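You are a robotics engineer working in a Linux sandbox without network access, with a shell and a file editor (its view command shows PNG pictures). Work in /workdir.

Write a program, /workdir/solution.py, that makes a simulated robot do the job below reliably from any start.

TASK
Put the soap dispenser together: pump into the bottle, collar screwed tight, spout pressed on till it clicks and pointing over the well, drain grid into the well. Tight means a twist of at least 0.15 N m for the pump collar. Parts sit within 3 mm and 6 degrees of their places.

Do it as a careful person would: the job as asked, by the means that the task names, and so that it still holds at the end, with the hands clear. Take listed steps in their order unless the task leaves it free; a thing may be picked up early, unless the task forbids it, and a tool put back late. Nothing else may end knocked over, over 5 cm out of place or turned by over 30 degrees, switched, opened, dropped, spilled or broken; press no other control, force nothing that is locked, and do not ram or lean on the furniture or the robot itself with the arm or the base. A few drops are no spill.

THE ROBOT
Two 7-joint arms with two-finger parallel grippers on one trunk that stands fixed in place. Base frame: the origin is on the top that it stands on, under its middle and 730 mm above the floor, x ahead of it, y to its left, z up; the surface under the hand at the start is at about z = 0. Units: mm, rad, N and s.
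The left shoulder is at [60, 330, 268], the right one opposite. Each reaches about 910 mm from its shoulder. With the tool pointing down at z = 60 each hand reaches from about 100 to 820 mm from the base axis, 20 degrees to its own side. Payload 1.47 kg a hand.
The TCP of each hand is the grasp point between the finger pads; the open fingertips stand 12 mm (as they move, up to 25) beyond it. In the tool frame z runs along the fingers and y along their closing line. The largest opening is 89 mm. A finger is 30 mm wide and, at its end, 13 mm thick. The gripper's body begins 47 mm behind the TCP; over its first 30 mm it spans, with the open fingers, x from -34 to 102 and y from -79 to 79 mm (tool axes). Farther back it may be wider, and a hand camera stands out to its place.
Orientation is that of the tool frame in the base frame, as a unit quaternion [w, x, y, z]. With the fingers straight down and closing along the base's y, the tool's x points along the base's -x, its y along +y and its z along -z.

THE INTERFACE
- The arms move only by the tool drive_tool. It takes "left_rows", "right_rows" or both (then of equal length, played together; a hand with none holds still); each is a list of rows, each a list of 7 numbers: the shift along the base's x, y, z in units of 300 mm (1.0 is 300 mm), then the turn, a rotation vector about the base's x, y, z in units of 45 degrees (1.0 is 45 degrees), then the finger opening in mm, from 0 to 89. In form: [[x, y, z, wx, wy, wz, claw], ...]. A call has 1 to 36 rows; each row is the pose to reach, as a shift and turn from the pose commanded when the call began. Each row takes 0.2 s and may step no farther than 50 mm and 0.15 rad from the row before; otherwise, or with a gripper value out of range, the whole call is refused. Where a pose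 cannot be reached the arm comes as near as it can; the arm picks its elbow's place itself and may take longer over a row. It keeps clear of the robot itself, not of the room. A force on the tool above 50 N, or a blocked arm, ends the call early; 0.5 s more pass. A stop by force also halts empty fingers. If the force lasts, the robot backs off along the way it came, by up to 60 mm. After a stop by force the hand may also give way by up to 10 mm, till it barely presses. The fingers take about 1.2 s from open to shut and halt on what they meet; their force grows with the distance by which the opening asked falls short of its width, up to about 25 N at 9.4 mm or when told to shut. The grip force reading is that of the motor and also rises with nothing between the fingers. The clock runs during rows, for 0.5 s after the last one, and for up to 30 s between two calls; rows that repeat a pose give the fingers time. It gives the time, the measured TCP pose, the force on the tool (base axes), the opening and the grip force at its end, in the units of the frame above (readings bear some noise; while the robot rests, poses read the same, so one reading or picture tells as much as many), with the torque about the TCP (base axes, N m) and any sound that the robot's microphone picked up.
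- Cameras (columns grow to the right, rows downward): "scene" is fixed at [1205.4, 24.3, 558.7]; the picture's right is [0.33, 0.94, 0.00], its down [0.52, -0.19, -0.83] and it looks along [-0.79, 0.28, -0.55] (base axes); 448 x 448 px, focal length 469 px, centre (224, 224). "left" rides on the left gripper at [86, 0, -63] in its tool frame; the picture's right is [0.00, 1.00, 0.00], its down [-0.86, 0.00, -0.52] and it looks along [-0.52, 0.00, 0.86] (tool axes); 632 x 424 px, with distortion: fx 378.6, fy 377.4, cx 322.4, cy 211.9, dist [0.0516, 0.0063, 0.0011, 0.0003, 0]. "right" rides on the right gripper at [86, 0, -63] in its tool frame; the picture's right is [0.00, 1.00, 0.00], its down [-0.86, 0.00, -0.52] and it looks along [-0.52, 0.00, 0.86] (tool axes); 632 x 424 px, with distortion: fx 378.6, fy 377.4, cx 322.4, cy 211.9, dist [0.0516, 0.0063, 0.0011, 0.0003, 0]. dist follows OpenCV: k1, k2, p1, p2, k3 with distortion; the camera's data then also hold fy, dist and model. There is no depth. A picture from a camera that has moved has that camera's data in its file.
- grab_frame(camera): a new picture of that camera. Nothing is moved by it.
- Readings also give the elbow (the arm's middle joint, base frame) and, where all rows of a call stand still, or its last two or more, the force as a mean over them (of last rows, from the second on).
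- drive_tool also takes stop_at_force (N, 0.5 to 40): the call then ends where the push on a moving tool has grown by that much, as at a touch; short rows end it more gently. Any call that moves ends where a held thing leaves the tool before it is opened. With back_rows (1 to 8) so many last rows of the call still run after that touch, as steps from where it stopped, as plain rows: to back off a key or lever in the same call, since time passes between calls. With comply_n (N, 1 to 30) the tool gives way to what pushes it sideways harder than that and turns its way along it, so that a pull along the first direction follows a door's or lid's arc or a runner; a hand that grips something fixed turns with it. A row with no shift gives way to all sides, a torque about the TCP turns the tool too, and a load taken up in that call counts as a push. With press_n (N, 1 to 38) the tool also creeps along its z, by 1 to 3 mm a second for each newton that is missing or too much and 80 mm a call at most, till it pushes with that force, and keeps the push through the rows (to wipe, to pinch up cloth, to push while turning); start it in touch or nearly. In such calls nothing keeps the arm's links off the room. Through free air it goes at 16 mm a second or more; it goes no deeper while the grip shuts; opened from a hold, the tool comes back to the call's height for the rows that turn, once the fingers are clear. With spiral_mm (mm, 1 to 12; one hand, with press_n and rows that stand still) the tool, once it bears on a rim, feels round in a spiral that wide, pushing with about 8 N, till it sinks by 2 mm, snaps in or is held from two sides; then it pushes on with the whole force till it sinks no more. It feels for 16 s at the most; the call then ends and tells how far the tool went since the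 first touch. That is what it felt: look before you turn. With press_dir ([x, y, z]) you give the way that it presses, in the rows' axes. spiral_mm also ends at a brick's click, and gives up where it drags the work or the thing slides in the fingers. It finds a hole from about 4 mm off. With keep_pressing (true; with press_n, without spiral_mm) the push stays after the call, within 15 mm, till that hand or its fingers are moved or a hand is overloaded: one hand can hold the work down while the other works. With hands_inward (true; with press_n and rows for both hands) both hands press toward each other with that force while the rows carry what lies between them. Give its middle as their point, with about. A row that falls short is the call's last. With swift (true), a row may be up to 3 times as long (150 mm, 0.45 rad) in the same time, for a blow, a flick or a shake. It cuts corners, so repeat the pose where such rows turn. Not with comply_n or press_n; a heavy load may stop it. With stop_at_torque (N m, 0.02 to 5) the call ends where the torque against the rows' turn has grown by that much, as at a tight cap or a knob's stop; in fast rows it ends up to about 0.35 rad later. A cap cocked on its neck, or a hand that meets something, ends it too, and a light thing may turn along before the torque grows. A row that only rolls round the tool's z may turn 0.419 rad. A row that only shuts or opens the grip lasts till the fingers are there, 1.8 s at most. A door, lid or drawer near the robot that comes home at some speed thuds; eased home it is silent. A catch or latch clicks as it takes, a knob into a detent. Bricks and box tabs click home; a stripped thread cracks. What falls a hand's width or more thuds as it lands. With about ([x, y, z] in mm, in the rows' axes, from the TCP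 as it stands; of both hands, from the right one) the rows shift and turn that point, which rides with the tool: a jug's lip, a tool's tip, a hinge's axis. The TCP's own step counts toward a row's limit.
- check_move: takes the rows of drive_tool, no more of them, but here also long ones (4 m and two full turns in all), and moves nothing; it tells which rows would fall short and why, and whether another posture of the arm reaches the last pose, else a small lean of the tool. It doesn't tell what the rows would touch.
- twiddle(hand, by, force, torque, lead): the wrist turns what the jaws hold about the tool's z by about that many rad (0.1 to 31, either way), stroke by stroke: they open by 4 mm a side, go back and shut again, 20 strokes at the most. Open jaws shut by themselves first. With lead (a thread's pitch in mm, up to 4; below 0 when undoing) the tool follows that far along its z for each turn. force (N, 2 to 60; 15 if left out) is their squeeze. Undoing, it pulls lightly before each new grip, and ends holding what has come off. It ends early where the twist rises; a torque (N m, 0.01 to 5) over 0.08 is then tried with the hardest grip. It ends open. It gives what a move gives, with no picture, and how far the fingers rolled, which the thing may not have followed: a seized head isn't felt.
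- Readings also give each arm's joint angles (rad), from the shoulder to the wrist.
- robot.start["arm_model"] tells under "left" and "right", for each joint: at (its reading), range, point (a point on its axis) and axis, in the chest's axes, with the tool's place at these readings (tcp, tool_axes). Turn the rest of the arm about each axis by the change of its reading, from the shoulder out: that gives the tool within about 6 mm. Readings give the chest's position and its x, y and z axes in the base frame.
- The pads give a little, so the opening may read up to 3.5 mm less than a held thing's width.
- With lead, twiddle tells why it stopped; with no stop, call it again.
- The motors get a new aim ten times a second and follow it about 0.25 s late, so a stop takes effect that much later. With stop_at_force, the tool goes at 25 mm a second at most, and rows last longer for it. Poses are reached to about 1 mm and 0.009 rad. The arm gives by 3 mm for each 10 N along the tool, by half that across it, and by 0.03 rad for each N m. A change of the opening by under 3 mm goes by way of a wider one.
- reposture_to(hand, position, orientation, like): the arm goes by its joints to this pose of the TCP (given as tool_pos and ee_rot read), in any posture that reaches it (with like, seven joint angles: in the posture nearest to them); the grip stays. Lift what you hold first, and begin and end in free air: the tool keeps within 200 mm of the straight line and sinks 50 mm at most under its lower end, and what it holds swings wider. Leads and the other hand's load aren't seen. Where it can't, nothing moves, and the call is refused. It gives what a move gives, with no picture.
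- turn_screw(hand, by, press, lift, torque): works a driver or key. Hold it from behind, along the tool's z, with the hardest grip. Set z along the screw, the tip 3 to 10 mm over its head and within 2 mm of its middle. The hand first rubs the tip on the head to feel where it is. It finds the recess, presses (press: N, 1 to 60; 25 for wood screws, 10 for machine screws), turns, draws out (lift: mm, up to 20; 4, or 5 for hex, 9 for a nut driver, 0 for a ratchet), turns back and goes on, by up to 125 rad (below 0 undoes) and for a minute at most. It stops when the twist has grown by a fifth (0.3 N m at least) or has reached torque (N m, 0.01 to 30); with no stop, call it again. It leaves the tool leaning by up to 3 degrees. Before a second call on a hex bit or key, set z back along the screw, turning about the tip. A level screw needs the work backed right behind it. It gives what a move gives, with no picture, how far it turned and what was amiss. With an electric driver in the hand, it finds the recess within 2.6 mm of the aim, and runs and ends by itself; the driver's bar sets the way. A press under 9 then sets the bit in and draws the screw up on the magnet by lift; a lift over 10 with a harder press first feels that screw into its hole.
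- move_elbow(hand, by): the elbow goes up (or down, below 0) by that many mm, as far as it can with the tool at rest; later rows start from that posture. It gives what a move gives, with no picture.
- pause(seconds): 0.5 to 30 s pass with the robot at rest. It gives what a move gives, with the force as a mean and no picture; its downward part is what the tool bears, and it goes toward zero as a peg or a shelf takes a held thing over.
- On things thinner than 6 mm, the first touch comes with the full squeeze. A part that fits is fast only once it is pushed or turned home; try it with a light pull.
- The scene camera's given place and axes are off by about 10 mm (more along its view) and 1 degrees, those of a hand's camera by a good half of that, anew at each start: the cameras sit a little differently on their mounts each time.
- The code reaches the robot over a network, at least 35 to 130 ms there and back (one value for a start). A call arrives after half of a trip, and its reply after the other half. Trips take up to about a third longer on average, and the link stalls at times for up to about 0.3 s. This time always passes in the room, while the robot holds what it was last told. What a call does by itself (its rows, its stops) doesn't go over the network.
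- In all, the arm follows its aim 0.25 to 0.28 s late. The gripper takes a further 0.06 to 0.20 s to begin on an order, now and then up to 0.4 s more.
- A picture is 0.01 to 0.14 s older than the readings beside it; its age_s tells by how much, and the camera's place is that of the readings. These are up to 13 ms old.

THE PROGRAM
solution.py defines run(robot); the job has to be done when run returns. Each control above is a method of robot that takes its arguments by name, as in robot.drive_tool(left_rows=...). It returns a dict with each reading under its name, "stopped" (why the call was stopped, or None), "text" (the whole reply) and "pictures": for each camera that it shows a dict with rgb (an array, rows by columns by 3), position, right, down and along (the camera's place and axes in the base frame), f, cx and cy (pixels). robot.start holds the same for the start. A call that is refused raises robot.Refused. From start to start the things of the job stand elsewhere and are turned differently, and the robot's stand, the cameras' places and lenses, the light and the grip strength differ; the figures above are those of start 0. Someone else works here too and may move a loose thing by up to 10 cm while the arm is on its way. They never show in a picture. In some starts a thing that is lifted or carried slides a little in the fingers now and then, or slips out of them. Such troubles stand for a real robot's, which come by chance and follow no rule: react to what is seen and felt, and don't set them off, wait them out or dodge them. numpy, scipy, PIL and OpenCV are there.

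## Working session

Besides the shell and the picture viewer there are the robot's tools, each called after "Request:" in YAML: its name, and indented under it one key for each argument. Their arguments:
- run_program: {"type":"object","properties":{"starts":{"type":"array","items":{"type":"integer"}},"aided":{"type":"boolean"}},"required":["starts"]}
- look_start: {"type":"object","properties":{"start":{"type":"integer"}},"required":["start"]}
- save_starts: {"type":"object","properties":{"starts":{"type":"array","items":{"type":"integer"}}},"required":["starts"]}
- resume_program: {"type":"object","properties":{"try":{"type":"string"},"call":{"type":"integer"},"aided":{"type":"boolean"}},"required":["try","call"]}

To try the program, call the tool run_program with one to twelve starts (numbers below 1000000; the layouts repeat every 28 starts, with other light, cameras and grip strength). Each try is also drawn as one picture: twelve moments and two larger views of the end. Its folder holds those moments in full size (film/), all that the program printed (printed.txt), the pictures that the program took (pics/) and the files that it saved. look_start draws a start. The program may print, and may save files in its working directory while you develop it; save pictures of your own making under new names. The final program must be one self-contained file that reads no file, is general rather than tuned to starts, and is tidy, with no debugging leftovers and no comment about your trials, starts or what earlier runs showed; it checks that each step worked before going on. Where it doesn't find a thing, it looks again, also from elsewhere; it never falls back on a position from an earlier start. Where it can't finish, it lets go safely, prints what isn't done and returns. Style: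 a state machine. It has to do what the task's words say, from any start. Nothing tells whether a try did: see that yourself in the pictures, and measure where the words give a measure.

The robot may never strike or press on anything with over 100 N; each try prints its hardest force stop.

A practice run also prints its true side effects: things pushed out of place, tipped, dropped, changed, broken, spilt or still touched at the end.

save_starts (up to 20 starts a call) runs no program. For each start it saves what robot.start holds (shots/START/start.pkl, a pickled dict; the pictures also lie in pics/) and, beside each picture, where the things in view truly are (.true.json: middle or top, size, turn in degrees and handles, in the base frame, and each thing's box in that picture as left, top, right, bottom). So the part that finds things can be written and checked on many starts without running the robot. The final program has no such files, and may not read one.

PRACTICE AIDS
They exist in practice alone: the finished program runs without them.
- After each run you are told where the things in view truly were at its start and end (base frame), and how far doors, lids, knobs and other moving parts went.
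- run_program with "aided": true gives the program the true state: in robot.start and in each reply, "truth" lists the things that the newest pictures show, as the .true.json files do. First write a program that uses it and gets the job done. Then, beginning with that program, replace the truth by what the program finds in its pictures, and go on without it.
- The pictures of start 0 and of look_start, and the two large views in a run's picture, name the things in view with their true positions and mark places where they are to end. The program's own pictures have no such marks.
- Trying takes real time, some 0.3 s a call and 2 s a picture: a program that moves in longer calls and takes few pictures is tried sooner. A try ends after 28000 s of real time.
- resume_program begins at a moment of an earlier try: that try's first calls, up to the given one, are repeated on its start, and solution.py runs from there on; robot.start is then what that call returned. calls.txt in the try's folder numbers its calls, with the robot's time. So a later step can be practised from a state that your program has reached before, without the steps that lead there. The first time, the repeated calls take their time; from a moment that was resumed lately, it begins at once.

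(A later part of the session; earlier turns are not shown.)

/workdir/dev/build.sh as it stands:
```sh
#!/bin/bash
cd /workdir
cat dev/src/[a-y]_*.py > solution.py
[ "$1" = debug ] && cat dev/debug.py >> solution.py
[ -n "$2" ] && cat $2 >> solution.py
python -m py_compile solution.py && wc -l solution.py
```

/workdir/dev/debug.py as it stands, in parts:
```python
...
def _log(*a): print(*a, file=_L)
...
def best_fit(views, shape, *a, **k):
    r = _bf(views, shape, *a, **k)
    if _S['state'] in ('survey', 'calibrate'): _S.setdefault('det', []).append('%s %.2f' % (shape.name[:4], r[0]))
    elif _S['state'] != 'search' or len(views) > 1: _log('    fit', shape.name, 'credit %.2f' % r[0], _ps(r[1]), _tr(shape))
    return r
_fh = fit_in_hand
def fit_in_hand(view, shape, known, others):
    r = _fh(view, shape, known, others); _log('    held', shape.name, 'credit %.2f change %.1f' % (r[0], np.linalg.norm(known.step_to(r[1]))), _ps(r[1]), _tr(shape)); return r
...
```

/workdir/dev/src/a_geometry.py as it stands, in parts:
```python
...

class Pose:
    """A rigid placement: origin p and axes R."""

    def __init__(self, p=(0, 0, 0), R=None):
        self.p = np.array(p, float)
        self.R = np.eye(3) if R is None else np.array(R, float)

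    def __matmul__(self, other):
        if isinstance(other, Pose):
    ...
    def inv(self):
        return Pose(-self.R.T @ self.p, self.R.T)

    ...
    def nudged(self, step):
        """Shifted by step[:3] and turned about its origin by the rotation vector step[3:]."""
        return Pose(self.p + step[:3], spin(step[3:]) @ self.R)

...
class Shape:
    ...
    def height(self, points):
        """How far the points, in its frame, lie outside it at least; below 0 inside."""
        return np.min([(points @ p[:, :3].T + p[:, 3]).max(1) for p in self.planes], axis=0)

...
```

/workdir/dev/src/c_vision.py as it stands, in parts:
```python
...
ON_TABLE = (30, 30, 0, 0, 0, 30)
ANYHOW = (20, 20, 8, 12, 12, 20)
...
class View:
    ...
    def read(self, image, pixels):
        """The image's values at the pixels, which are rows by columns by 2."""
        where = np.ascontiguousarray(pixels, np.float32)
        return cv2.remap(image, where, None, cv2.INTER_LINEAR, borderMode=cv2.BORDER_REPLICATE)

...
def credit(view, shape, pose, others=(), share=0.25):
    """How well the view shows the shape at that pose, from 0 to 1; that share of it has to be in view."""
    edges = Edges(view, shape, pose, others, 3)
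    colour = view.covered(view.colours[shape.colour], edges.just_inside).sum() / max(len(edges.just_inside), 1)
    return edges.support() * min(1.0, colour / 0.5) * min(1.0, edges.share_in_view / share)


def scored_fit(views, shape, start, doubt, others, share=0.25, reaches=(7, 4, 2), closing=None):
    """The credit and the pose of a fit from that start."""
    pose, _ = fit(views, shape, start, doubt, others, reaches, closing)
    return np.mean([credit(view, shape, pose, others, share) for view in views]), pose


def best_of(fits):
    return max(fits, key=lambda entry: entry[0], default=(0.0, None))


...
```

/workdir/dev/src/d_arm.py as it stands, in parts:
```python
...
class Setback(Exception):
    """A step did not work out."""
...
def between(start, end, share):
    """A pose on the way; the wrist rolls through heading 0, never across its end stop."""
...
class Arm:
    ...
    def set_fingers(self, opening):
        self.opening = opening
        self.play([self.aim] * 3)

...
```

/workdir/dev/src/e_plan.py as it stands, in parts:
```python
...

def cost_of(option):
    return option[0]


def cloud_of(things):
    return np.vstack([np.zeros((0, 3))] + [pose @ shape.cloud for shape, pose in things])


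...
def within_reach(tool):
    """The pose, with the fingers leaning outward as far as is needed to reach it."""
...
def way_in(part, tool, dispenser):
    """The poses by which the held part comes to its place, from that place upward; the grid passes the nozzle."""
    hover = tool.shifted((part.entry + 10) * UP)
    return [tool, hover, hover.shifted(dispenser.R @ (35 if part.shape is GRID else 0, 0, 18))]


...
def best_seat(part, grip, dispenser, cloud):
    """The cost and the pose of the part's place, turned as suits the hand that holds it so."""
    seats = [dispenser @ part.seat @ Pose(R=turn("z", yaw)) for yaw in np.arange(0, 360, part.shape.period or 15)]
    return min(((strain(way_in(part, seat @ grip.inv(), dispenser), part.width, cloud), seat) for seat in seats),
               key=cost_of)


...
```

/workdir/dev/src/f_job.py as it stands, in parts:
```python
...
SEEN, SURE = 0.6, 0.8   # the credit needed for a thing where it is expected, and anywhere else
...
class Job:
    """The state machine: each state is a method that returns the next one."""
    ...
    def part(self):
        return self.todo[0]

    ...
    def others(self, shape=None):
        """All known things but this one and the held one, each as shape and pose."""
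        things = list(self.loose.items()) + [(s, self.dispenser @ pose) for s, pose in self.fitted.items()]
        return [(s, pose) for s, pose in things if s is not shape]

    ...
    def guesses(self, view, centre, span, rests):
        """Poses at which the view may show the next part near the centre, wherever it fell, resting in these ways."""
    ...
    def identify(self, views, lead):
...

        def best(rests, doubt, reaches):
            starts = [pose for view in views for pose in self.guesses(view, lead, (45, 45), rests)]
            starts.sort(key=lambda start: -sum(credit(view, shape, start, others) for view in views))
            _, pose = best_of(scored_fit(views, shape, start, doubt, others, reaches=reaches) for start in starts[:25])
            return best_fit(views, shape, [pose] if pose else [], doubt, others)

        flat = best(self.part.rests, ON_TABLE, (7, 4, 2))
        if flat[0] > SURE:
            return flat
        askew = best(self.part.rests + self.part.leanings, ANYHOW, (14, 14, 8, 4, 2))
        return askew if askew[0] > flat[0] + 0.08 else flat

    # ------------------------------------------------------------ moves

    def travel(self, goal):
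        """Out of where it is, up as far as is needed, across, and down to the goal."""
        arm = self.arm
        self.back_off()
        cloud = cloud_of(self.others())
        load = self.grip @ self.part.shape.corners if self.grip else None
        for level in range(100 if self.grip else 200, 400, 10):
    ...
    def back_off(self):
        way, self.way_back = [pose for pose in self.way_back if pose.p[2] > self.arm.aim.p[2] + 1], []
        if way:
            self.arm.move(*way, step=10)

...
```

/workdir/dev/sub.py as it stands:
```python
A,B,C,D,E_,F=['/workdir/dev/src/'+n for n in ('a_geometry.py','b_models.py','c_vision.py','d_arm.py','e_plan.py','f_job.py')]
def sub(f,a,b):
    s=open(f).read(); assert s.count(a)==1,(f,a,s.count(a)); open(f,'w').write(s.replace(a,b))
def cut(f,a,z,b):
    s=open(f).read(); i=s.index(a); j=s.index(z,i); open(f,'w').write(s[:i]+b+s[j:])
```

```bash
cd /workdir; cat > /tmp/ch5.py <<'EOF'
exec(open('/workdir/dev/sub.py').read())
cut(F,'''        def best(rests, doubt, reaches):''','''    # ------------------------------------------------------------ moves''','''        def starts(rests):
            poses = [pose for view in views for pose in self.guesses(view, lead, (45, 45), rests)]
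            return sorted(poses, key=lambda pose: -sum(credit(view, shape, pose, others) for view in views))[:30]

        flat = best_fit(views, shape, starts(self.part.rests), ON_TABLE, others)
        if flat[0] > SURE:
            return flat
        askew = fit_askew(views, shape, starts(self.part.rests + self.part.leanings), others)
        return askew if askew[0] > flat[0] + 0.08 else flat

''')
sub(C,'''def fit_in_hand(''','''def fit_askew(views, shape, starts, others):
    """Like best_fit, for a thing that may lean anyhow on the others, though not reach into them."""
    def tried(start):
        score, pose = scored_fit(views, shape, start, ANYHOW, others, reaches=(14, 8, 4, 2))
        points = pose @ shape.cloud
        room = min(points[:, 2].min(), *(other.height(where.inv() @ points).min() for other, where in others))
        return score - 0.2 * (room < -2), pose

    fits = list(map(tried, starts))
    for count in (3, 2, 1):
        fits.sort(key=cost_of, reverse=True)
        fits += [tried(pose.nudged(np.r_[0, 0, 0, way * axis]))
                 for _, pose in fits[:count] for axis in np.eye(3) for way in (-10, 10)]
    return best_of(fits)


def fit_in_hand(''')
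sub(E_,'''def cost_of(option):
    return option[0]


''','')
sub(A,'''class Pose:''','''def first_of(entry):
    return entry[0]


class Pose:''')
import re
for f in (C,E_,F):
    s=open(f).read().replace('cost_of','first_of').replace('key=lambda entry: entry[0]','key=first_of'); open(f,'w').write(s)
EOF
python /tmp/ch5.py; grep -n "first\b" dev/src/*.py | head; (timeout 570 python dev/t24.py 021_start6 27 > /tmp/a.txt 2>&1 &  timeout 570 python dev/t24.py 022_start16,021_start11,021_start8 14 > /tmp/b.txt 2>&1; wait); grep -hv leads /tmp/a.txt /tmp/b.txt
```

```text
dev/src/d_arm.py:39:    def mixed(first, last):
dev/src/d_arm.py:40:        return first + share * (last - first)
dev/src/e_plan.py:30:    entry: float        # how far above that place it first may touch
dev/src/e_plan.py:37:    lies: tuple         # the ways it can lie on the table, the best first
dev/src/e_plan.py:59:        """The tool's poses, in the part's frame, that suit fitting it, each with its cost, the cheapest first."""
dev/src/e_plan.py:267:    """The level shifts that give a thing with these points room without pushing another, the best first."""
dev/src/e_plan.py:282:    """The first and the last pose of the shut hand that draws the part into the open by its top, or None."""
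dev/src/e_plan.py:291:        ways = [(first, first.shifted(shift)) for first in firsts]
dev/src/f_job.py:463:        first, last = way
dev/src/f_job.py:466:        self.travel(way_down(part, first)[0])
   runs/021_start6/v38_spout_search.pkl lead [655. 300.   9.] -> 0.54 (array([672., 273.,  17.]), -85, 90) true ([597.0, 361.0, 39.0], 168.0, 90) 29s
   runs/021_start6/v40_spout_search.pkl lead [566.  43.   6.] -> 0.55 (array([556.,  50.,   8.]), 84, 90) true ([597.0, 361.0, 39.0], 168.0, 90) 19s
   runs/021_start6/v43_spout_search.pkl lead [588. 359.   9.] -> 0.41 (array([589., 347.,  20.]), -154, 0) true ([597.0, 361.0, 39.0], 168.0, 90) 33s
   runs/021_start6/v45_spout_search.pkl lead [676. 324.  11.] -> 0.48 (array([676., 321.,  20.]), 80, 180) true ([597.0, 361.0, 39.0], 168.0, 90) 34s
   runs/021_start6/v47_spout_search.pkl lead [673. 269.  10.] -> 0.50 (array([673., 274.,  18.]), -86, 90) true ([597.0, 361.0, 39.0], 168.0, 90) 28s
   runs/021_start6/v50_spout_search.pkl lead [742. 288.   2.] -> 0.58 (array([770., 327.,   8.]), -83, 90) true ([597.0, 361.0, 39.0], 168.0, 90) 23s
   runs/021_start6/v53_spout_search.pkl lead [674. 115. 100.] -> 0.57 (array([688.,  95.,   8.]), 92, 90) true ([597.0, 361.0, 39.0], 168.0, 90) 37s
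   runs/021_start6/v56_spout_search.pkl lead [801. 354.   3.] -> 0.59 (array([771., 361.,  14.]), 95, 108) true ([597.0, 361.0, 39.0], 168.0, 90) 36s
   runs/021_start6/v59_spout_search.pkl lead [582. 332.  13.] -> 0.77 (array([598., 361.,  40.]), 169, 90) true ([597.0, 361.0, 39.0], 168.0, 90) 47s
   runs/021_start6/v61_spout_search.pkl lead [506. 343.   4.] -> 0.42 (array([507., 332.,   9.]), 104, 90) true ([597.0, 361.0, 39.0], 168.0, 90) 29s
   runs/022_start16/v26_collar_search.pkl lead [583.  82.  -3.] -> 0.93 (array([582.,  82.,   8.]), 3, 180) true ([583.0, 82.0, 9.0], -52.0, 180) 2s
   runs/022_start16/v33_collar_search.pkl lead [639. -82.   7.] -> 0.82 (array([636., -79.,  18.]), -141, 90) true ([637.0, -79.0, 18.0], 130.0, 90) 1s
   runs/022_start16/v40_collar_search.pkl lead [737. 323.  -2.] -> 0.86 (array([737., 323.,   8.]), 3, 180) true ([737.0, 323.0, 9.0], -121.0, 180) 1s
   runs/022_start16/v47_collar_search.pkl lead [605. 596.   8.] -> 0.87 (array([605., 595.,  18.]), 139, 90) true ([605.0, 595.0, 18.0], -130.0, 90) 1s
   runs/021_start11/v37_spout_search.pkl lead [729. 452.  26.] -> 0.56 (array([734., 457.,  11.]), -107, 90) true ([692.0, 147.0, 12.0], 142.0, 180) 20s
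   runs/021_start11/v39_spout_search.pkl lead [567. 122.  30.] -> 0.51 (array([559.,  87.,  10.]), 89, 90) true ([692.0, 147.0, 12.0], 142.0, 180) 18s
   runs/021_start11/v41_spout_search.pkl lead [638. 353.  35.] -> 0.55 (array([638., 383.,  20.]), -89, 180) true ([692.0, 147.0, 12.0], 142.0, 180) 32s
   runs/021_start11/v44_spout_search.pkl lead [693. 149.  29.] -> 0.80 (array([692., 148.,  12.]), 141, 180) true ([692.0, 147.0, 12.0], 142.0, 180) 4s
   runs/021_start11/v49_spout_search.pkl lead [729. 451.  26.] -> 0.59 (array([740., 474.,   9.]), -106, 90) true ([692.0, 147.0, 12.0], 142.0, 180) 21s
   runs/021_start8/v37_spout_search.pkl lead [736. 215.  -1.] -> 0.84 (array([736., 216.,  12.]), 121, 0) true ([736.0, 216.0, 12.0], 121.0, 0) 3s
```

```bash
cd /workdir; cat > dev/x4.py <<'EOF'
MOST_SETBACKS = 36
_carry = Job.carry; _dropped = set()
def _drop_carry(self):
    part, arm = self.part, self.arm
    if part.name in _dropped: return _carry(self)
    _dropped.add(part.name); rng = np.random.default_rng(int(abs(arm.tool.p[0]) * 1000))
    cost, seat = best_seat(part, self.grip, self.dispenser, cloud_of(self.others()))
    if cost == np.inf: return _carry(self)
    self.back_off(); goal = way_in(part, seat @ self.grip.inv(), self.dispenser)[-1]; share = rng.uniform(0, 0.95)
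    p = between(arm.aim, goal, share); p.p[2] = max(arm.aim.p[2], goal.p[2]) if share > 0.15 else p.p[2]
    self.travel(within_reach(p)); _log('FORCED DROP share %.2f' % share, arm.tool.p)
    arm.set_fingers(self.width + 20)
    raise Setback('forced drop')
Job.carry = _drop_carry
EOF
dev/build.sh debug dev/x4.py
```

```text
1627 solution.py
```

Request:
run_program:
  starts: [24,25,26,27]
  aided: true

```text
start 24: the program ran to its end; ended at 933 s after 277 calls; force stops 0; side effects: sd collar is still touched; picture: runs/024_start24/film.png
truly, at the start (base frame, mm): soap dispenser middle [616.0, 324.0, 53.0], turned 93.0 degrees; soap pump middle [626.0, 73.0, 73.0], turned 73.0 degrees; drain grid middle [721.0, 493.0, 17.0], turned 94.0 degrees; pump collar middle [723.0, -19.0, 9.0], turned 115.0 degrees; pump spout middle [711.0, 140.0, 12.0], turned 69.0 degrees; pump holder middle [626.0, 73.0, 48.0], turned 73.0 degrees; tea towel middle [452.0, -20.0, 3.0]; egg middle [418.0, 317.0, 26.0], turned 77.0 degrees; egg middle [418.0, 267.0, 26.0], turned 77.0 degrees; side plate middle [420.0, 300.0, 10.0], turned 90.0 degrees; measuring jug middle [200.0, -20.0, 73.0], turned -120.0 degrees; spray bottle middle [470.0, -360.0, 135.0], turned -150.0 degrees
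truly, at the end (base frame, mm): soap dispenser middle [616.0, 324.0, 53.0], turned 93.0 degrees; soap pump middle [618.0, 267.0, 82.0], turned -106.0 degrees; drain grid middle [721.0, 493.0, 17.0], turned 94.0 degrees; pump collar middle [654.0, -78.0, 70.0], turned 162.0 degrees; pump spout middle [712.0, 140.0, 12.0], turned 70.0 degrees; pump holder middle [626.0, 73.0, 48.0], turned 73.0 degrees; tea towel middle [452.0, -20.0, 3.0]; spray bottle middle [470.0, -360.0, 135.0], turned -150.0 degrees; egg middle [418.0, 267.0, 26.0], turned 77.0 degrees; measuring jug middle [200.0, -20.0, 73.0], turned -120.0 degrees; side plate middle [420.0, 300.0, 10.0], turned 90.0 degrees
truly, parts that move: spray bottle trigger turns from 0 (shut) to 20 (open) degrees: -0 at the start, -0 to -0 on the way, -0 at the end
Setback: forced drop
The pump has slipped out of the fingers.
Setback: the pump was laid down to be taken anew
Setback: the arm was stopped: the force on the tool changed by as much as was asked
Setback: the arm was stopped: the force on the tool changed by as much as was asked
Setback: forced drop
The collar has slipped out of the fingers.
Setback: the collar was drawn aside to be taken
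Setback: the collar was laid down to be taken anew
Setback: there is no room to lay the collar down
Setback: there is no room to lay the collar down
Setback: there is no room to lay the collar down
Setback: there is no room to lay the collar down
Setback: there is no room to lay the collar down
Setback: there is no room to lay the collar down
Setback: there is no room to lay the collar down
Setback: there is no room to lay the collar down
Setback: there is no room to lay the collar down
Setback: there is no room to lay the collar down
Setback: there is no room to lay the collar down
Setback: there is no room to lay the collar down
Setback: there is no room to lay the collar down
Setback: there is no room to lay the collar down
Setback: there is no room to lay the collar down
Setback: there is no room to lay the collar down
Setback: there is no room to lay the collar down
Setback: there is no room to lay the collar down
Setback: there is no room to lay the collar down
Setback: there is no room to lay the collar down
Setback: there is no room to lay the collar down
Setback: there is no room to lay the collar down
Setback: there is no room to lay the collar down
Setback: there is no room to lay the collar down
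Setback: there is no room to lay the collar down
Setback: there is no room to lay the collar down
Setback: there is no room to lay the collar down
Setback: there is no room to lay the collar down
Setback: there is no room to lay the collar down
Setback: there is no room to lay the collar down
Setback: there is no room to lay the collar down
Setback: there is no room to lay the collar down
Setback: there is no room to lay the collar down
Not done: collar, spout, grid

start 25: the program ran to its end; ended at 2623 s after 617 calls; force stops 0; side effects: none; picture: runs/024_start25/film.png
truly, at the start (base frame, mm): soap dispenser middle [591.0, 348.0, 53.0], turned 83.0 degrees; soap pump middle [648.0, 184.0, 73.0], turned 78.0 degrees; drain grid middle [721.0, 447.0, 17.0], turned 114.0 degrees; pump collar middle [685.0, 32.0, 9.0], turned 83.0 degrees; pump spout middle [703.0, 281.0, 12.0], turned 70.0 degrees; egg middle [418.0, 317.0, 26.0], turned 77.0 degrees; egg middle [418.0, 267.0, 26.0], turned 77.0 degrees; side plate middle [420.0, 300.0, 10.0], turned 90.0 degrees; tea towel middle [452.0, -20.0, 3.0]; spray bottle trigger middle [502.0, -342.0, 225.0], turned to -0.0 degrees (shut 0.0, open 20.0); measuring jug middle [200.0, -20.0, 73.0], turned -120.0 degrees; mug middle [170.0, 220.0, 48.0], turned -130.0 degrees; pump holder middle [648.0, 184.0, 48.0], turned 78.0 degrees; spray bottle middle [470.0, -360.0, 135.0], turned -150.0 degrees
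truly, at the end (base frame, mm): soap dispenser middle [591.0, 347.0, 53.0], turned 82.0 degrees; soap pump middle [582.0, 290.0, 81.0], turned 79.0 degrees; drain grid middle [596.0, 385.0, 25.0], turned 82.0 degrees; pump collar middle [582.0, 289.0, 102.0], turned 167.0 degrees; pump spout middle [585.0, 312.0, 150.0], turned 82.0 degrees; spray bottle trigger middle [502.0, -342.0, 225.0], turned to -0.0 degrees (shut 0.0, open 20.0); pump holder middle [648.0, 184.0, 48.0], turned 78.0 degrees; egg middle [418.0, 317.0, 26.0], turned 77.0 degrees; spray bottle middle [470.0, -360.0, 135.0], turned -150.0 degrees; egg middle [418.0, 267.0, 26.0], turned 77.0 degrees; side plate middle [420.0, 300.0, 10.0], turned 90.0 degrees
truly, parts that move: spray bottle trigger turns from 0 (shut) to 20 (open) degrees: -0 at the start, -0 to -0 on the way, -0 at the end
Setback: forced drop
The pump has slipped out of the fingers.
Setback: forced drop
The collar has slipped out of the fingers.
Setback: forced drop
The spout has slipped out of the fingers.
Setback: the spout was laid down to be taken anew
Setback: the spout was laid down to be taken anew
Setback: forced drop
The grid has slipped out of the fingers.
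Setback: the grid was drawn aside to be taken
Setback: the grid was laid down to be taken anew
Setback: the dispenser is not where it was
Setback: the dispenser is not where it was
Setback: the dispenser is not where it was
Setback: the dispenser is not where it was
Setback: the grid was laid down to be taken anew
Setback: the dispenser is not where it was
Setback: the dispenser is not where it was
Setback: the dispenser is not where it was
Setback: the dispenser is not where it was
Setback: the grid was laid down to be taken anew
Setback: the dispenser is not where it was

start 26: the program ran to its end; ended at 2893 s after 769 calls; force stops 0; side effects: none; picture: runs/024_start26/film.png
truly, at the start (base frame, mm): soap dispenser middle [610.0, 344.0, 53.0], turned 95.0 degrees; soap pump middle [612.0, 151.0, 73.0], turned 82.0 degrees; drain grid middle [741.0, 450.0, 17.0], turned 90.0 degrees; pump collar middle [748.0, 78.0, 9.0], turned 122.0 degrees; pump spout middle [695.0, 214.0, 12.0], turned 94.0 degrees; tea towel middle [452.0, -20.0, 3.0]; pump holder middle [612.0, 151.0, 48.0], turned 82.0 degrees; spray bottle trigger middle [502.0, -342.0, 225.0], turned to -0.0 degrees (shut 0.0, open 20.0); measuring jug middle [200.0, -20.0, 73.0], turned -120.0 degrees; egg middle [418.0, 317.0, 26.0], turned 77.0 degrees; side plate middle [420.0, 300.0, 10.0], turned 90.0 degrees; egg middle [418.0, 267.0, 26.0], turned 77.0 degrees; spray bottle middle [470.0, -360.0, 135.0], turned -150.0 degrees; kitchen scale middle [240.0, -280.0, 9.0], turned -90.0 degrees; mug middle [170.0, 220.0, 48.0], turned -130.0 degrees
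truly, at the end (base frame, mm): 
truly, parts that move: spray bottle trigger turns from 0 (shut) to 20 (open) degrees: -0 at the start, -0 to -0 on the way, -0 at the end
Setback: forced drop
The pump has slipped out of the fingers.
Setback: the pump was drawn aside to be taken
Setback: the pump was drawn aside to be taken
Setback: the pump was drawn aside to be taken
Setback: the pump was drawn aside to be taken
Setback: the pump was drawn aside to be taken
Setback: the pump was drawn aside to be taken
Setback: the pump was drawn aside to be taken
Setback: the pump was drawn aside to be taken
Setback: the pump was drawn aside to be taken
Setback: the pump was laid down to be taken anew
Setback: forced drop
The collar has slipped out of the fingers.
Setback: the collar was drawn aside to be taken
Setback: the collar was drawn aside to be taken
Setback: the collar was drawn aside to be taken
Setback: the collar was drawn aside to be taken
Setback: the collar was drawn aside to be taken
Setback: the collar was drawn aside to be taken
Setback: the collar was drawn aside to be taken
Setback: the collar was drawn aside to be taken
Setback: the collar was drawn aside to be taken
Setback: the collar was drawn aside to be taken
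Setback: the collar was drawn aside to be taken
Setback: the collar was drawn aside to be taken
Setback: the collar was drawn aside to be taken
Setback: the collar was drawn aside to be taken
Setback: the collar was drawn aside to be taken
Setback: the collar was drawn aside to be taken
Setback: the collar was drawn aside to be taken
Setback: the collar was drawn aside to be taken
Setback: the collar was drawn aside to be taken
Setback: the collar was drawn aside to be taken
Setback: the collar was drawn aside to be taken
Setback: the collar was drawn aside to be taken
Setback: the collar was drawn aside to be taken
Setback: the collar was drawn aside to be taken
Not done: collar, spout, grid

start 27: the program ran to its end; ended at 6441 s after 1258 calls; force stops 0; side effects: none; picture: runs/024_start27/film.png
truly, at the start (base frame, mm): soap dispenser middle [597.0, 260.0, 53.0], turned 87.0 degrees; soap pump middle [674.0, 89.0, 73.0], turned 110.0 degrees; drain grid middle [735.0, 358.0, 17.0], turned 111.0 degrees; pump collar middle [636.0, -19.0, 9.0], turned 83.0 degrees; pump spout middle [696.0, 242.0, 12.0], turned 102.0 degrees; measuring jug middle [200.0, -20.0, 73.0], turned -120.0 degrees; tea towel middle [452.0, -20.0, 3.0]; egg middle [418.0, 317.0, 26.0], turned 77.0 degrees; egg middle [418.0, 267.0, 26.0], turned 77.0 degrees; side plate middle [420.0, 300.0, 10.0], turned 90.0 degrees; mug middle [170.0, 220.0, 48.0], turned -130.0 degrees; spray bottle middle [470.0, -360.0, 135.0], turned -150.0 degrees; pump holder middle [674.0, 89.0, 48.0], turned 110.0 degrees; kitchen scale middle [240.0, -280.0, 9.0], turned -90.0 degrees
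truly, at the end (base frame, mm): soap dispenser middle [597.0, 260.0, 53.0], turned 87.0 degrees; soap pump middle [594.0, 201.0, 81.0], turned -31.0 degrees; drain grid middle [681.0, 348.0, 17.0], turned 102.0 degrees; pump collar middle [594.0, 202.0, 102.0], turned 18.0 degrees; pump spout middle [595.0, 224.0, 150.0], turned 87.0 degrees; pump holder middle [674.0, 89.0, 48.0], turned 110.0 degrees; egg middle [418.0, 317.0, 26.0], turned 77.0 degrees; spray bottle middle [470.0, -360.0, 135.0], turned -150.0 degrees; egg middle [418.0, 267.0, 26.0], turned 77.0 degrees; side plate middle [420.0, 300.0, 10.0], turned 90.0 degrees
Setback: forced drop
The pump has slipped out of the fingers.
Setback: the pump was drawn aside to be taken
Setback: the pump was drawn aside to be taken
Setback: the pump was drawn aside to be taken
Setback: the pump was drawn aside to be taken
Setback: the pump was drawn aside to be taken
Setback: the pump was drawn aside to be taken
Setback: the pump was drawn aside to be taken
Setback: the pump was drawn aside to be taken
Setback: the pump was drawn aside to be taken
Setback: the pump was drawn aside to be taken
Setback: the pump was drawn aside to be taken
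Setback: the pump was drawn aside to be taken
Setback: the pump was drawn aside to be taken
Setback: the pump was drawn aside to be taken
Setback: the pump was drawn aside to be taken
Setback: the pump was drawn aside to be taken
Setback: the pump was drawn aside to be taken
Setback: the pump was drawn aside to be taken
Setback: the pump was drawn aside to be taken
Setback: the pump was drawn aside to be taken
Setback: the pump was drawn aside to be taken
Setback: the pump was drawn aside to be taken
Setback: the pump was drawn aside to be taken
Setback: the pump was drawn aside to be taken
Setback: the pump was drawn aside to be taken
Setback: the pump was drawn aside to be taken
Setback: the pump was drawn aside to be taken
Setback: the pump was drawn aside to be taken
Setback: the pump was drawn aside to be taken
Setback: the pump was drawn aside to be taken
Setback: the pump was drawn aside to be taken
Setback: the pump was laid down to be taken anew
Setback: forced drop
The collar has slipped out of the fingers.
Setback: forced drop
The spout has slipped out of the fingers.
Setback: forced drop
The grid has slipped out of the fingers.
Not done: grid
```

```bash
cd /workdir; cat dev/lg.sh; grep -n "SETBACK\|^==\|fit \|FORCED\|held" runs/024_start24/log.txt | cut -c1-190 | sed -n 1,110p
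```

```text
#!/bin/bash
# lg.sh RUN START from-pattern [to-pattern] [keepJ]
f=/workdir/runs/$1_start$2/log.txt
sed -n "/$3/,/${4:-^end real}/p" $f | sed "s/stopped in row \([0-9]*\) (left hand): the force on the tool c.*/FSTOP\1/; s/ real [0-9]*//; s/, /,/g; s/  */ /g" | { [ -z "$5" ] && sed "s/J \[[^]]*\]//" || cat; } | cut -c1-${W:-175}
1:== prepare pump real 0
4:== calibrate pump real 6
19:== survey pump real 28
31:== pick pump real 42
34:    fit pump credit 0.96 [625.84  73.09   6.  ] yaw 72.8 tilt 0.0  TRUE [626.  73.] z[6.0, 139.0] yaw 73.0 tilt 0
37:    fit pump credit 0.89 [625.48  72.51   6.  ] yaw 72.8 tilt 0.0  TRUE [626.  73.] z[6.0, 139.0] yaw 73.0 tilt 0
44:FORCED DROP share 0.82 [618.3 232.8 281.7]
46:!! SETBACK forced drop
47:== recover pump real 65
51:== survey pump real 68
63:== search pump real 80
72:    fit pump credit 0.81 [654.86 225.48   3.05] yaw -78.3 tilt 83.7  TRUE [669. 161.] z[-12.0, 33.0] yaw 10.0 tilt 83
73:== pick pump real 103
77:    fit pump credit 0.84 [655.08 225.5    3.05] yaw -78.5 tilt 83.7  TRUE [669. 161.] z[-12.0, 33.0] yaw 10.0 tilt 83
80:    fit pump credit 0.72 [654.92 225.26   3.05] yaw -78.6 tilt 83.7  TRUE [669. 161.] z[-12.0, 33.0] yaw 10.0 tilt 83
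86:== lay_down pump real 123
93:!! SETBACK the pump was laid down to be taken anew
94:== recover pump real 139
97:== survey pump real 147
109:== search pump real 162
118:    fit pump credit 0.77 [690.02 -37.77   3.05] yaw -146.2 tilt 83.7  TRUE [636. -74.] z[-15.0, 36.0] yaw -47.0 tilt 83
125:    fit pump credit 0.43 [672.94 298.28   3.05] yaw 99.7 tilt 83.7  TRUE [636. -74.] z[-15.0, 36.0] yaw -47.0 tilt 83
132:    fit pump credit 0.44 [684.53 310.61  11.05] yaw 111.0 tilt 83.7  TRUE [636. -74.] z[-15.0, 36.0] yaw -47.0 tilt 83
141:    fit pump credit 0.35 [810.81 480.47   3.05] yaw 87.3 tilt 83.7  TRUE [636. -74.] z[-15.0, 36.0] yaw -47.0 tilt 83
148:    fit pump credit 0.46 [668.56 305.57   3.05] yaw 99.9 tilt 83.7  TRUE [636. -74.] z[-15.0, 36.0] yaw -47.0 tilt 83
149:== pick pump real 405
153:    fit pump credit 0.85 [691.02 -36.6    3.05] yaw -145.8 tilt 83.7  TRUE [636. -74.] z[-15.0, 36.0] yaw -47.0 tilt 83
156:    fit pump credit 0.74 [691.07 -36.3    3.05] yaw -145.8 tilt 83.7  TRUE [636. -74.] z[-15.0, 36.0] yaw -47.0 tilt 83
161:== carry pump real 431
165:== align pump real 440
167:    held pump credit 0.86 change 16.3 [630.18 273.89 135.95] yaw -131.6 tilt 7.9  TRUE [620. 264.] z[133.0, 267.0] yaw 14.0 tilt 1
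171:    held pump credit 0.86 change 0.2 [618.57 265.8  132.53] yaw -131.7 tilt 0.2  TRUE [615. 261.] z[129.0, 266.0] yaw 14.0 tilt 7
175:    held pump credit 0.84 change 0.3 [619.12 265.97 115.27] yaw -131.6 tilt 0.2  TRUE [615. 262.] z[112.0, 249.0] yaw 14.0 tilt 7
177:== insert pump real 464
179:!! SETBACK the arm was stopped: the force on the tool changed by as much as was asked
180:== recover pump real 467
183:== carry pump real 469
186:== align pump real 477
188:    held pump credit 0.76 change 0.4 [618.41 267.1  132.65] yaw 108.5 tilt 0.5  TRUE [616. 274.] z[130.0, 267.0] yaw -106.0 tilt 11
192:    held pump credit 0.82 change 0.1 [617.71 266.48 115.32] yaw 108.0 tilt 0.1  TRUE [616. 274.] z[112.0, 250.0] yaw -106.0 tilt 11
194:== insert pump real 497
196:!! SETBACK the arm was stopped: the force on the tool changed by as much as was asked
197:== recover pump real 500
200:== carry pump real 504
203:== align pump real 507
205:    held pump credit 0.78 change 0.3 [618.92 265.08 133.99] yaw 108.4 tilt 0.2  TRUE [616. 274.] z[131.0, 269.0] yaw -106.0 tilt 14
209:    held pump credit 0.89 change 23.3 [612.72 284.41 118.56] yaw 108.6 tilt 11.7  TRUE [616. 275.] z[113.0, 251.0] yaw -106.0 tilt 13
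213:    held pump credit 0.95 change 0.2 [619.42 265.98 133.03] yaw 108.6 tilt 0.2  TRUE [619. 269.] z[130.0, 264.0] yaw -105.0 tilt 1
215:    fit dispenser credit 0.99 [616.65 322.82   0.  ] yaw 92.4 tilt 0.0  TRUE [616. 324.] z[0.0, 105.0] yaw 93.0 tilt 0
218:    held pump credit 0.92 change 0.1 [618.06 264.83 115.2 ] yaw 107.6 tilt 0.2  TRUE [617. 268.] z[113.0, 247.0] yaw -106.0 tilt 1
220:    fit dispenser credit 0.95 [616.56 322.75   0.  ] yaw 92.4 tilt 0.0  TRUE [616. 324.] z[0.0, 105.0] yaw 93.0 tilt 0
221:== insert pump real 560
229:== release pump real 576
231:== inspect pump real 577
237:    fit dispenser credit 0.95 [615.07 323.29   0.  ] yaw 93.1 tilt 0.0  TRUE [616. 324.] z[0.0, 105.0] yaw 93.0 tilt 0
238:    fit pump credit 0.97 [617.7  267.04  15.03] yaw 108.3 tilt 0.4  TRUE [618. 267.] z[15.0, 148.0] yaw -106.0 tilt 0
240:== survey collar real 589
251:== pick collar real 604
255:    fit collar credit 0.99 [722.66 -18.91   0.  ] yaw -4.2 tilt 0.0  TRUE [723. -19.] z[0.0, 17.0] yaw 115.0 tilt 0
258:    fit collar credit 0.93 [722.22 -19.01   0.  ] yaw -4.2 tilt 0.0  TRUE [723. -19.] z[0.0, 17.0] yaw 115.0 tilt 0
266:FORCED DROP share 0.67 [645.5 174.5 205.5]
268:!! SETBACK forced drop
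269:== recover collar real 627
273:== survey collar real 631
283:== search collar real 647
292:    fit collar credit 0.58 [686.81 245.25  17.  ] yaw 5.6 tilt 180.0  TRUE [684. 243.] z[0.0, 17.0] yaw 67.0 tilt 180
301:    fit collar credit 0.35 [681.91 226.31  18.  ] yaw -79.4 tilt 90.0  TRUE [684. 243.] z[0.0, 17.0] yaw 67.0 tilt 180
308:    fit collar credit 0.52 [664.67 358.46  18.  ] yaw 4.5 tilt 90.0  TRUE [684. 243.] z[0.0, 17.0] yaw 67.0 tilt 180
309:== pick collar real 771
310:== drag collar real 771
315:!! SETBACK the collar was drawn aside to be taken
316:== recover collar real 795
319:== survey collar real 802
330:== search collar real 816
339:    fit collar credit 0.77 [683.18 243.13  17.  ] yaw 4.5 tilt 180.0  TRUE [684. 243.] z[0.0, 17.0] yaw 67.0 tilt 180
340:== pick collar real 853
344:    fit collar credit 0.93 [684.27 242.8   18.23] yaw 6.5 tilt 178.6  TRUE [684. 243.] z[0.0, 17.0] yaw 67.0 tilt 180
347:    fit collar credit 0.90 [684.11 242.35  18.23] yaw 8.6 tilt 178.6  TRUE [684. 243.] z[0.0, 17.0] yaw 67.0 tilt 180
352:== lay_down collar real 876
359:!! SETBACK the collar was laid down to be taken anew
360:== recover collar real 894
363:== survey collar real 900
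373:== search collar real 914
382:    fit collar credit 0.82 [652.67 -77.26  17.  ] yaw 2.5 tilt 180.0  TRUE [653. -77.] z[0.0, 17.0] yaw 161.0 tilt 180
383:== pick collar real 938
387:    fit collar credit 0.94 [653.71 -77.9   17.  ] yaw 7.9 tilt 180.0  TRUE [653. -77.] z[0.0, 17.0] yaw 161.0 tilt 180
390:    fit collar credit 0.82 [654.03 -77.98  17.  ] yaw 8.6 tilt 180.0  TRUE [653. -77.] z[0.0, 17.0] yaw 161.0 tilt 180
394:== lay_down collar real 954
395:!! SETBACK there is no room to lay the collar down
396:== recover collar real 954
399:== lay_down collar real 959
400:!! SETBACK there is no room to lay the collar down
401:== recover collar real 959
403:== lay_down collar real 960
404:!! SETBACK there is no room to lay the collar down
405:== recover collar real 960
407:== lay_down collar real 961
408:!! SETBACK there is no room to lay the collar down
409:== recover collar real 961
411:== lay_down collar real 963
412:!! SETBACK there is no room to lay the collar down
413:== recover collar real 963
415:== lay_down collar real 964
416:!! SETBACK there is no room to lay the collar down
417:== recover collar real 964
419:== lay_down collar real 966
420:!! SETBACK there is no room to lay the collar down
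421:== recover collar real 966
423:== lay_down collar real 967
424:!! SETBACK there is no room to lay the collar down
```

```bash
cd /workdir; W=200 dev/lg.sh 024 24 "== search collar real 647" "== survey collar real 802"; W=200 dev/lg.sh 024 24 "== pick collar real 853" "== survey collar real 900";  W=200 dev/lg.sh 024 24 "== pick collar real 938" "== lay_down collar real 959"
```

```text
== search collar
 #170 drive4 t590 [670.3 97.2 302.7] h-0.1 l22.1 F [0.04,0.16,-0.12] Tz -0.02 gap 88.6 0.0  
 #171 look v51_collar_search
 #172 drive17 t596 [695.1 229.1 199.5] h-57.9 l0.5 F [-0.15,-0.31,-0.39] Tz -0.01 gap 88.6 0.0  
 #173 drive19 t600 [695.1 228.8 115.1] h-57.9 l0.5 F [-0.02,0.13,0.09] Tz 0.0 gap 88.6 0.0  
 #174 look v52_collar_search
 #175 drive22 t605 [698.8 256.2 199. ] h42.2 l0.3 F [0.04,0.09,0.12] Tz -0.01 gap 88.6 0.2  
 #176 drive19 t610 [697.2 255.9 114.3] h42.1 l0.3 F [-0.24,0.19,-0.07] Tz 0.01 gap 88.6 0.1  
 #177 look v53_collar_search
 fit collar credit 0.58 [686.81 245.25 17. ] yaw 5.6 tilt 180.0 TRUE [684. 243.] z[0.0,17.0] yaw 67.0 tilt 180
 #178 drive16 t627 [671.8 358.3 303.1] h0.1 l22.1 F [-0.02,-0.08,0.12] Tz 0.01 gap 88.6 0.0  
 #179 look v54_collar_search
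 #180 drive18 t633 [661.2 149.1 198.5] h-64.6 l0.2 F [-0.1,-0.05,-0.15] Tz 0.03 gap 88.6 0.1  
 #181 drive15 t637 [659.3 148.3 138.4] h-64.6 l0.2 F [0.03,-0.29,0.14] Tz -0.03 gap 88.6 0.1  
 #182 look v55_collar_search
 #183 drive22 t642 [670.9 189.4 199.6] h34.8 l0.3 F [0.13,-0.07,-0.07] Tz 0.0 gap 88.6 0.0  
 #184 drive15 t646 [670.5 189.2 138.2] h34.8 l0.3 F [-0.06,0.26,0.1] Tz 0.03 gap 88.6 0.1  
 #185 look v56_collar_search
 fit collar credit 0.35 [681.91 226.31 18. ] yaw -79.4 tilt 90.0 TRUE [684. 243.] z[0.0,17.0] yaw 67.0 tilt 180
 #186 drive19 t662 [620.4 353.9 198.8] h-46.9 l0.2 F [-0.21,0.16,-0.25] Tz 0.01 gap 88.6 0.0  
 #187 drive21 t667 [620.1 354.9 103.2] h-46.9 l0.2 F [-0.17,-0.14,-0.23] Tz -0.04 gap 88.6 0.1  
 #188 look v57_collar_search
 #189 drive23 t672 [619.6 366.2 199. ] h53.3 l0.3 F [0.05,-0.08,0.15] Tz 0.02 gap 88.6 0.1  
 #190 drive21 t677 [618.4 365.3 104.5] h53.3 l0.3 F [-0.11,-0.1,-0.25] Tz -0.01 gap 88.6 0.2  
 #191 look v58_collar_search
 fit collar credit 0.52 [664.67 358.46 18. ] yaw 4.5 tilt 90.0 TRUE [684. 243.] z[0.0,17.0] yaw 67.0 tilt 180
== pick collar
== drag collar
 #192 drive15 t705 [685.5 235.3 197.8] h-0.0 l0.1 F [0.32,-0.31,-0.04] Tz -0.01 gap 0.0 20.6  
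 #193 drive17 t709 [684.5 234.4 128. ] h-0.0 l0.2 F [-0.16,0.22,0.24] Tz 0.0 gap 0.0 20.9  
 #194 drive20 t714 [684. 234.8 63.3] h-0.0 l0.2 F [0.07,-0.25,-0.14] Tz 0.0 gap 0.0 20.3  
 #195 drive15 t718 [684.4 235.5 47.6] h-0.0 l0.2 F [-0.3,-0.9,-0.2] Tz -0.02 gap 0.0 20.7  
!! SETBACK the collar was drawn aside to be taken
== recover collar
 #196 drive10 t720 [684.3 235.7 119.8] h-0.0 l0.2 F [0.25,0.16,0.01] Tz 0.01 gap 0.0 21.2  
 #197 drive12 t727 [684.4 234.8 260.6] h-0.0 l0.2 F [-0.2,-0.49,-0.15] Tz 0.03 gap 0.0 20.8  
== survey collar
== pick collar
 #210 drive21 t783 [695.8 233.9 200.7] h-37.1 l-12.3 F [0.41,0.11,0.22] Tz -0.03 gap 48.0 0.0  
 #211 drive22 t788 [696. 234.4 101.7] h-37.5 l-15.6 F [0.1,0.29,0.03] Tz -0.02 gap 48.0 0.0  
 #212 look v64_collar_pick
 fit collar credit 0.93 [684.27 242.8 18.23] yaw 6.5 tilt 178.6 TRUE [684. 243.] z[0.0,17.0] yaw 67.0 tilt 180
 #213 drive12 t791 [696.1 235.8 57.2] h-29.2 l-15.4 F [-0.2,-0.4,-0.21] Tz -0.01 gap 48.0 0.1  
 #214 look v65_collar_pick
 fit collar credit 0.90 [684.11 242.35 18.23] yaw 8.6 tilt 178.6 TRUE [684. 243.] z[0.0,17.0] yaw 67.0 tilt 180
 #215 drive8 t793 [689.4 239.4 31.8] h-27.2 l-19.3 F [0.02,0.17,-0.29] Tz 0.02 gap 48.0 0.1  
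 #216 drive3 t794 [688.6 240.4 31.1] h-27.2 l-19.3 F [-0.33,0.47,-0.13] Tz 0.0 gap 48.0 0.1  
 approach miss [ 0.1 -0.54 0.2 0.04 0.03 -0.1 ]
 #217 drive3 t796 [688.5 240.4 31. ] h-27.2 l-19.3 F [-0.17,0.03,0.14] Tz -0.01 gap 36.0 27.6  
== lay_down collar
 #218 drive10 t800 [686.8 239.3 93.7] h-27.1 l-15.5 F [0.24,-0.22,0.06] Tz -0.01 gap 36.0 28.0  
 #219 drive27 t806 [ 622. -110.1 170.6] h39.7 l56.0 F [0.06,-0.29,-0.13] Tz 0.01 gap 36.0 28.1  
 #220 drive21 t811 [ 624.5 -109.9 78.9] h39.7 l56.0 F [0.02,-0.15,0.13] Tz -0.01 gap 36.0 28.2  
 #221 drive9 t813 [ 624.3 -109.3 37. ] h39.7 l56.0 F [-0.3,1.1,-0.3] Tz 0.02 gap 35.5 28.4  
 #222 drive21 t816 [ 624.3 -109.5 29.7] h39.7 l56.0 F [0.2,-0.2,0.1] Tz -0.03 gap 35.5 28.0  FSTOP10
 #223 drive3 t817 [ 624.3 -109.6 29.7] h39.7 l56.0 F [0.27,0.03,0.21] Tz 0.01 gap 48.2 0.1  
!! SETBACK the collar was laid down to be taken anew
== recover collar
 #224 drive6 t819 [ 602.6 -128.1 48.8] h39.7 l56.0 F [-0.06,0.3,0.09] Tz -0.02 gap 48.2 0.0  
 #225 drive17 t829 [ 601.3 -128.6 260.5] h41.9 l56.4 F [-0.34,-0.05,0.12] Tz -0.01 gap 48.2 0.1  
== survey collar
== pick collar
 #238 drive18 t873 [619.1 -72.7 200. ] h-9.7 l54.0 F [-0.27,0.41,0.22] Tz 0.0 gap 48.2 0.0  
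 #239 drive24 t878 [618.5 -72. 90.2] h-9.7 l54.0 F [-0.04,-0.18,-0.52] Tz 0.01 gap 48.2 0.1  
 #240 look v71_collar_pick
 fit collar credit 0.94 [653.71 -77.9 17. ] yaw 7.9 tilt 180.0 TRUE [653. -77.] z[0.0,17.0] yaw 161.0 tilt 180
 #241 drive12 t882 [619. -75.2 45.8] h-4.1 l53.8 F [-0.13,0.27,0.2] Tz 0.01 gap 48.2 0.0  
 #242 look v72_collar_pick
 fit collar credit 0.82 [654.03 -77.98 17. ] yaw 8.6 tilt 180.0 TRUE [653. -77.] z[0.0,17.0] yaw 161.0 tilt 180
 #243 drive8 t884 [640.9 -77.6 29.1] h-3.1 l53.8 F [0.1,0.33,0.03] Tz 0.03 gap 48.2 0.0  
 approach miss [ 0. 0.39 0.1 0.17 -0.21 -0.19]
 #244 drive3 t886 [640.9 -77.5 29.2] h-3.1 l53.8 F [-0.02,0.16,0.29] Tz -0.03 gap 34.8 27.9  
== lay_down collar
!! SETBACK there is no room to lay the collar down
== recover collar
 #245 drive3 t887 [640.9 -77.5 29.2] h-3.1 l53.8 F [-0.06,0.05,0.33] Tz 0.02 gap 34.8 27.4  
 #246 drive10 t890 [641.3 -77.6 91. ] h-3.1 l53.8 F [0.04,0.34,-0.28] Tz 0.03 gap 34.8 27.9  
== lay_down collar
```

```bash
cd /workdir; grep -n "fit .* TRUE\|FORCED\|== drag\|== lay" runs/024_start26/log.txt | cut -c1-150 | awk '{print}' | sed -n 3,75p
```

```text
44:FORCED DROP share 0.65 [610.7 240.2 279.2]
72:    fit pump credit 0.58 [679.58 182.09   3.05] yaw 88.2 tilt 83.7  TRUE [683. 248.] z[-12.0, 33.0] yaw 138.0 tilt 84
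74:== drag pump real 120
105:    fit pump credit 0.39 [663.22 319.71   3.05] yaw 97.7 tilt 83.7  TRUE [658. 197.] z[-15.0, 36.0] yaw 11.0 tilt 83
114:    fit pump credit 0.76 [665.56 131.5    3.05] yaw 97.4 tilt 83.7  TRUE [658. 197.] z[-15.0, 36.0] yaw 11.0 tilt 83
116:== drag pump real 266
147:    fit pump credit 0.74 [665.45 131.94   3.05] yaw 97.2 tilt 83.7  TRUE [658. 197.] z[-15.0, 36.0] yaw 11.0 tilt 84
149:== drag pump real 357
180:    fit pump credit 0.73 [677.4  140.51   3.05] yaw 99.0 tilt 83.7  TRUE [668. 206.] z[-13.0, 33.0] yaw 38.0 tilt 84
182:== drag pump real 434
213:    fit pump credit 0.72 [681.27 141.82   3.05] yaw 98.7 tilt 83.7  TRUE [672. 207.] z[-12.0, 34.0] yaw 159.0 tilt 83
220:    fit pump credit 0.74 [681.15 142.74   3.05] yaw 98.6 tilt 83.7  TRUE [672. 207.] z[-12.0, 34.0] yaw 159.0 tilt 83
222:== drag pump real 557
253:    fit pump credit 0.73 [672.9  138.22   3.05] yaw 93.1 tilt 83.7  TRUE [670. 204.] z[-12.0, 33.0] yaw 152.0 tilt 83
260:    fit pump credit 0.81 [672.97 138.63   3.05] yaw 93.1 tilt 83.7  TRUE [670. 204.] z[-12.0, 33.0] yaw 152.0 tilt 83
262:== drag pump real 664
293:    fit pump credit 0.73 [672.79 133.28   3.05] yaw 96.9 tilt 83.7  TRUE [666. 199.] z[-14.0, 35.0] yaw 22.0 tilt 83
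295:== drag pump real 741
326:    fit pump credit 0.67 [677.7  134.8    3.05] yaw 101.9 tilt 83.7  TRUE [665. 199.] z[-15.0, 36.0] yaw 21.0 tilt 84
328:== drag pump real 820
359:    fit pump credit 0.73 [682.34 122.39   3.05] yaw 98.0 tilt 83.7  TRUE [674. 188.] z[-11.0, 32.0] yaw 128.0 tilt 83
361:== drag pump real 899
392:    fit pump credit 0.75 [681.84 121.79   3.05] yaw 97.7 tilt 83.7  TRUE [674. 187.] z[-11.0, 32.0] yaw 129.0 tilt 83
397:    fit pump credit 0.78 [682.34 122.54   3.59] yaw 160.6 tilt 83.2  TRUE [674. 187.] z[-11.0, 32.0] yaw 129.0 tilt 83
400:    fit pump credit 0.86 [682.05 122.38   3.59] yaw 160.5 tilt 83.2  TRUE [674. 187.] z[-11.0, 32.0] yaw 129.0 tilt 83
406:== lay_down pump real 1005
438:    fit pump credit 0.65 [663.04 653.08   3.05] yaw -160.3 tilt 83.7  TRUE [601. 631.] z[-13.0, 33.0] yaw -100.0 tilt 84
443:    fit pump credit 0.90 [663.59 653.22   4.3 ] yaw -107.9 tilt 83.7  TRUE [601. 631.] z[-13.0, 33.0] yaw -100.0 tilt 84
446:    fit pump credit 0.84 [663.3  652.98   4.3 ] yaw -107.9 tilt 83.7  TRUE [601. 631.] z[-13.0, 33.0] yaw -100.0 tilt 84
477:    fit dispenser credit 0.95 [609.36 344.27   0.  ] yaw 94.7 tilt 0.0  TRUE [610. 344.] z[0.0, 105.0] yaw 95.0 tilt 0
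478:    fit pump credit 0.94 [613.78 285.33  15.77] yaw -115.4 tilt 0.1  TRUE [614. 285.] z[15.0, 148.0] yaw -113.0 tilt 0
495:    fit collar credit 0.99 [747.37  78.44   0.  ] yaw 1.3 tilt 0.0  TRUE [748.  78.] z[0.0, 17.0] yaw 122.0 tilt 0
498:    fit collar credit 1.00 [747.1   78.76   0.  ] yaw 1.3 tilt 0.0  TRUE [748.  78.] z[0.0, 17.0] yaw 122.0 tilt 0
504:FORCED DROP share 0.68 [653.1 220.2 205.5]
530:    fit collar credit 0.72 [647.68 192.48  17.  ] yaw -1.6 tilt 180.0  TRUE [648. 191.] z[0.0, 17.0] yaw -157.0 tilt 180
532:== drag collar real 1258
562:    fit collar credit 0.99 [644.51 202.17  17.  ] yaw -3.3 tilt 180.0  TRUE [648. 191.] z[0.0, 17.0] yaw -157.0 tilt 180
564:== drag collar real 1336
594:    fit collar credit 0.84 [635.27 204.61  17.  ] yaw 20.4 tilt 180.0  TRUE [648. 191.] z[0.0, 17.0] yaw -157.0 tilt 180
596:== drag collar real 1395
626:    fit collar credit 0.91 [643.13 203.96  17.  ] yaw -1.9 tilt 180.0  TRUE [644. 203.] z[0.0, 17.0] yaw -157.0 tilt 180
628:== drag collar real 1453
658:    fit collar credit 0.99 [633.24 205.34  17.  ] yaw 19.6 tilt 180.0  TRUE [634. 205.] z[0.0, 17.0] yaw -157.0 tilt 180
660:== drag collar real 1514
690:    fit collar credit 1.00 [643.   204.37  17.  ] yaw -2.8 tilt 180.0  TRUE [644. 204.] z[0.0, 17.0] yaw -157.0 tilt 180
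692:== drag collar real 1580
722:    fit collar credit 0.97 [634.9  206.49  17.  ] yaw 21.9 tilt 180.0  TRUE [644. 204.] z[0.0, 17.0] yaw -157.0 tilt 180
724:== drag collar real 1642
755:    fit collar credit 0.96 [642.87 203.87  17.  ] yaw 9.4 tilt 180.0  TRUE [644. 203.] z[0.0, 17.0] yaw -157.0 tilt 180
757:== drag collar real 1702
787:    fit collar credit 0.84 [634.78 205.87  17.  ] yaw -16.5 tilt 180.0  TRUE [644. 203.] z[0.0, 17.0] yaw -157.0 tilt 180
789:== drag collar real 1765
819:    fit collar credit 0.93 [643.45 202.94  17.  ] yaw -16.8 tilt 180.0  TRUE [644. 203.] z[0.0, 17.0] yaw -157.0 tilt 180
821:== drag collar real 1834
851:    fit collar credit 0.13 [652.99 333.5   26.  ] yaw -39.5 tilt 90.0  TRUE [634. 205.] z[0.0, 17.0] yaw -157.0 tilt 180
858:    fit collar credit 0.96 [633.72 205.51  17.  ] yaw -11.7 tilt 180.0  TRUE [634. 205.] z[0.0, 17.0] yaw -157.0 tilt 180
860:== drag collar real 1952
890:    fit collar credit 0.93 [644.63 204.93  17.  ] yaw 0.4 tilt 180.0  TRUE [645. 204.] z[0.0, 17.0] yaw -157.0 tilt 180
892:== drag collar real 2020
922:    fit collar credit 0.89 [635.8  203.85  17.  ] yaw 13.5 tilt 180.0  TRUE [645. 204.] z[0.0, 17.0] yaw -157.0 tilt 180
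924:== drag collar real 2081
954:    fit collar credit 0.78 [645.46 203.65  17.  ] yaw -4.2 tilt 180.0  TRUE [646. 203.] z[0.0, 17.0] yaw -158.0 tilt 180
956:== drag collar real 2165
986:    fit collar credit 0.99 [638.46 205.39  17.  ] yaw 9.0 tilt 180.0  TRUE [639. 205.] z[0.0, 17.0] yaw -158.0 tilt 180
988:== drag collar real 2243
1018:    fit collar credit 0.90 [647.64 200.93  17.  ] yaw -2.3 tilt 180.0  TRUE [648. 201.] z[0.0, 17.0] yaw -159.0 tilt 180
1020:== drag collar real 2298
1050:    fit collar credit 0.85 [638.95 203.26  17.  ] yaw 13.4 tilt 180.0  TRUE [648. 201.] z[0.0, 17.0] yaw -159.0 tilt 180
1052:== drag collar real 2354
1082:    fit collar credit 0.99 [648.67 205.26  17.  ] yaw -5.4 tilt 180.0  TRUE [648. 201.] z[0.0, 17.0] yaw -159.0 tilt 180
1084:== drag collar real 2412
1114:    fit collar credit 0.99 [638.52 205.52  17.  ] yaw 16.1 tilt 180.0  TRUE [639. 205.] z[0.0, 17.0] yaw -158.0 tilt 180
1116:== drag collar real 2478
```

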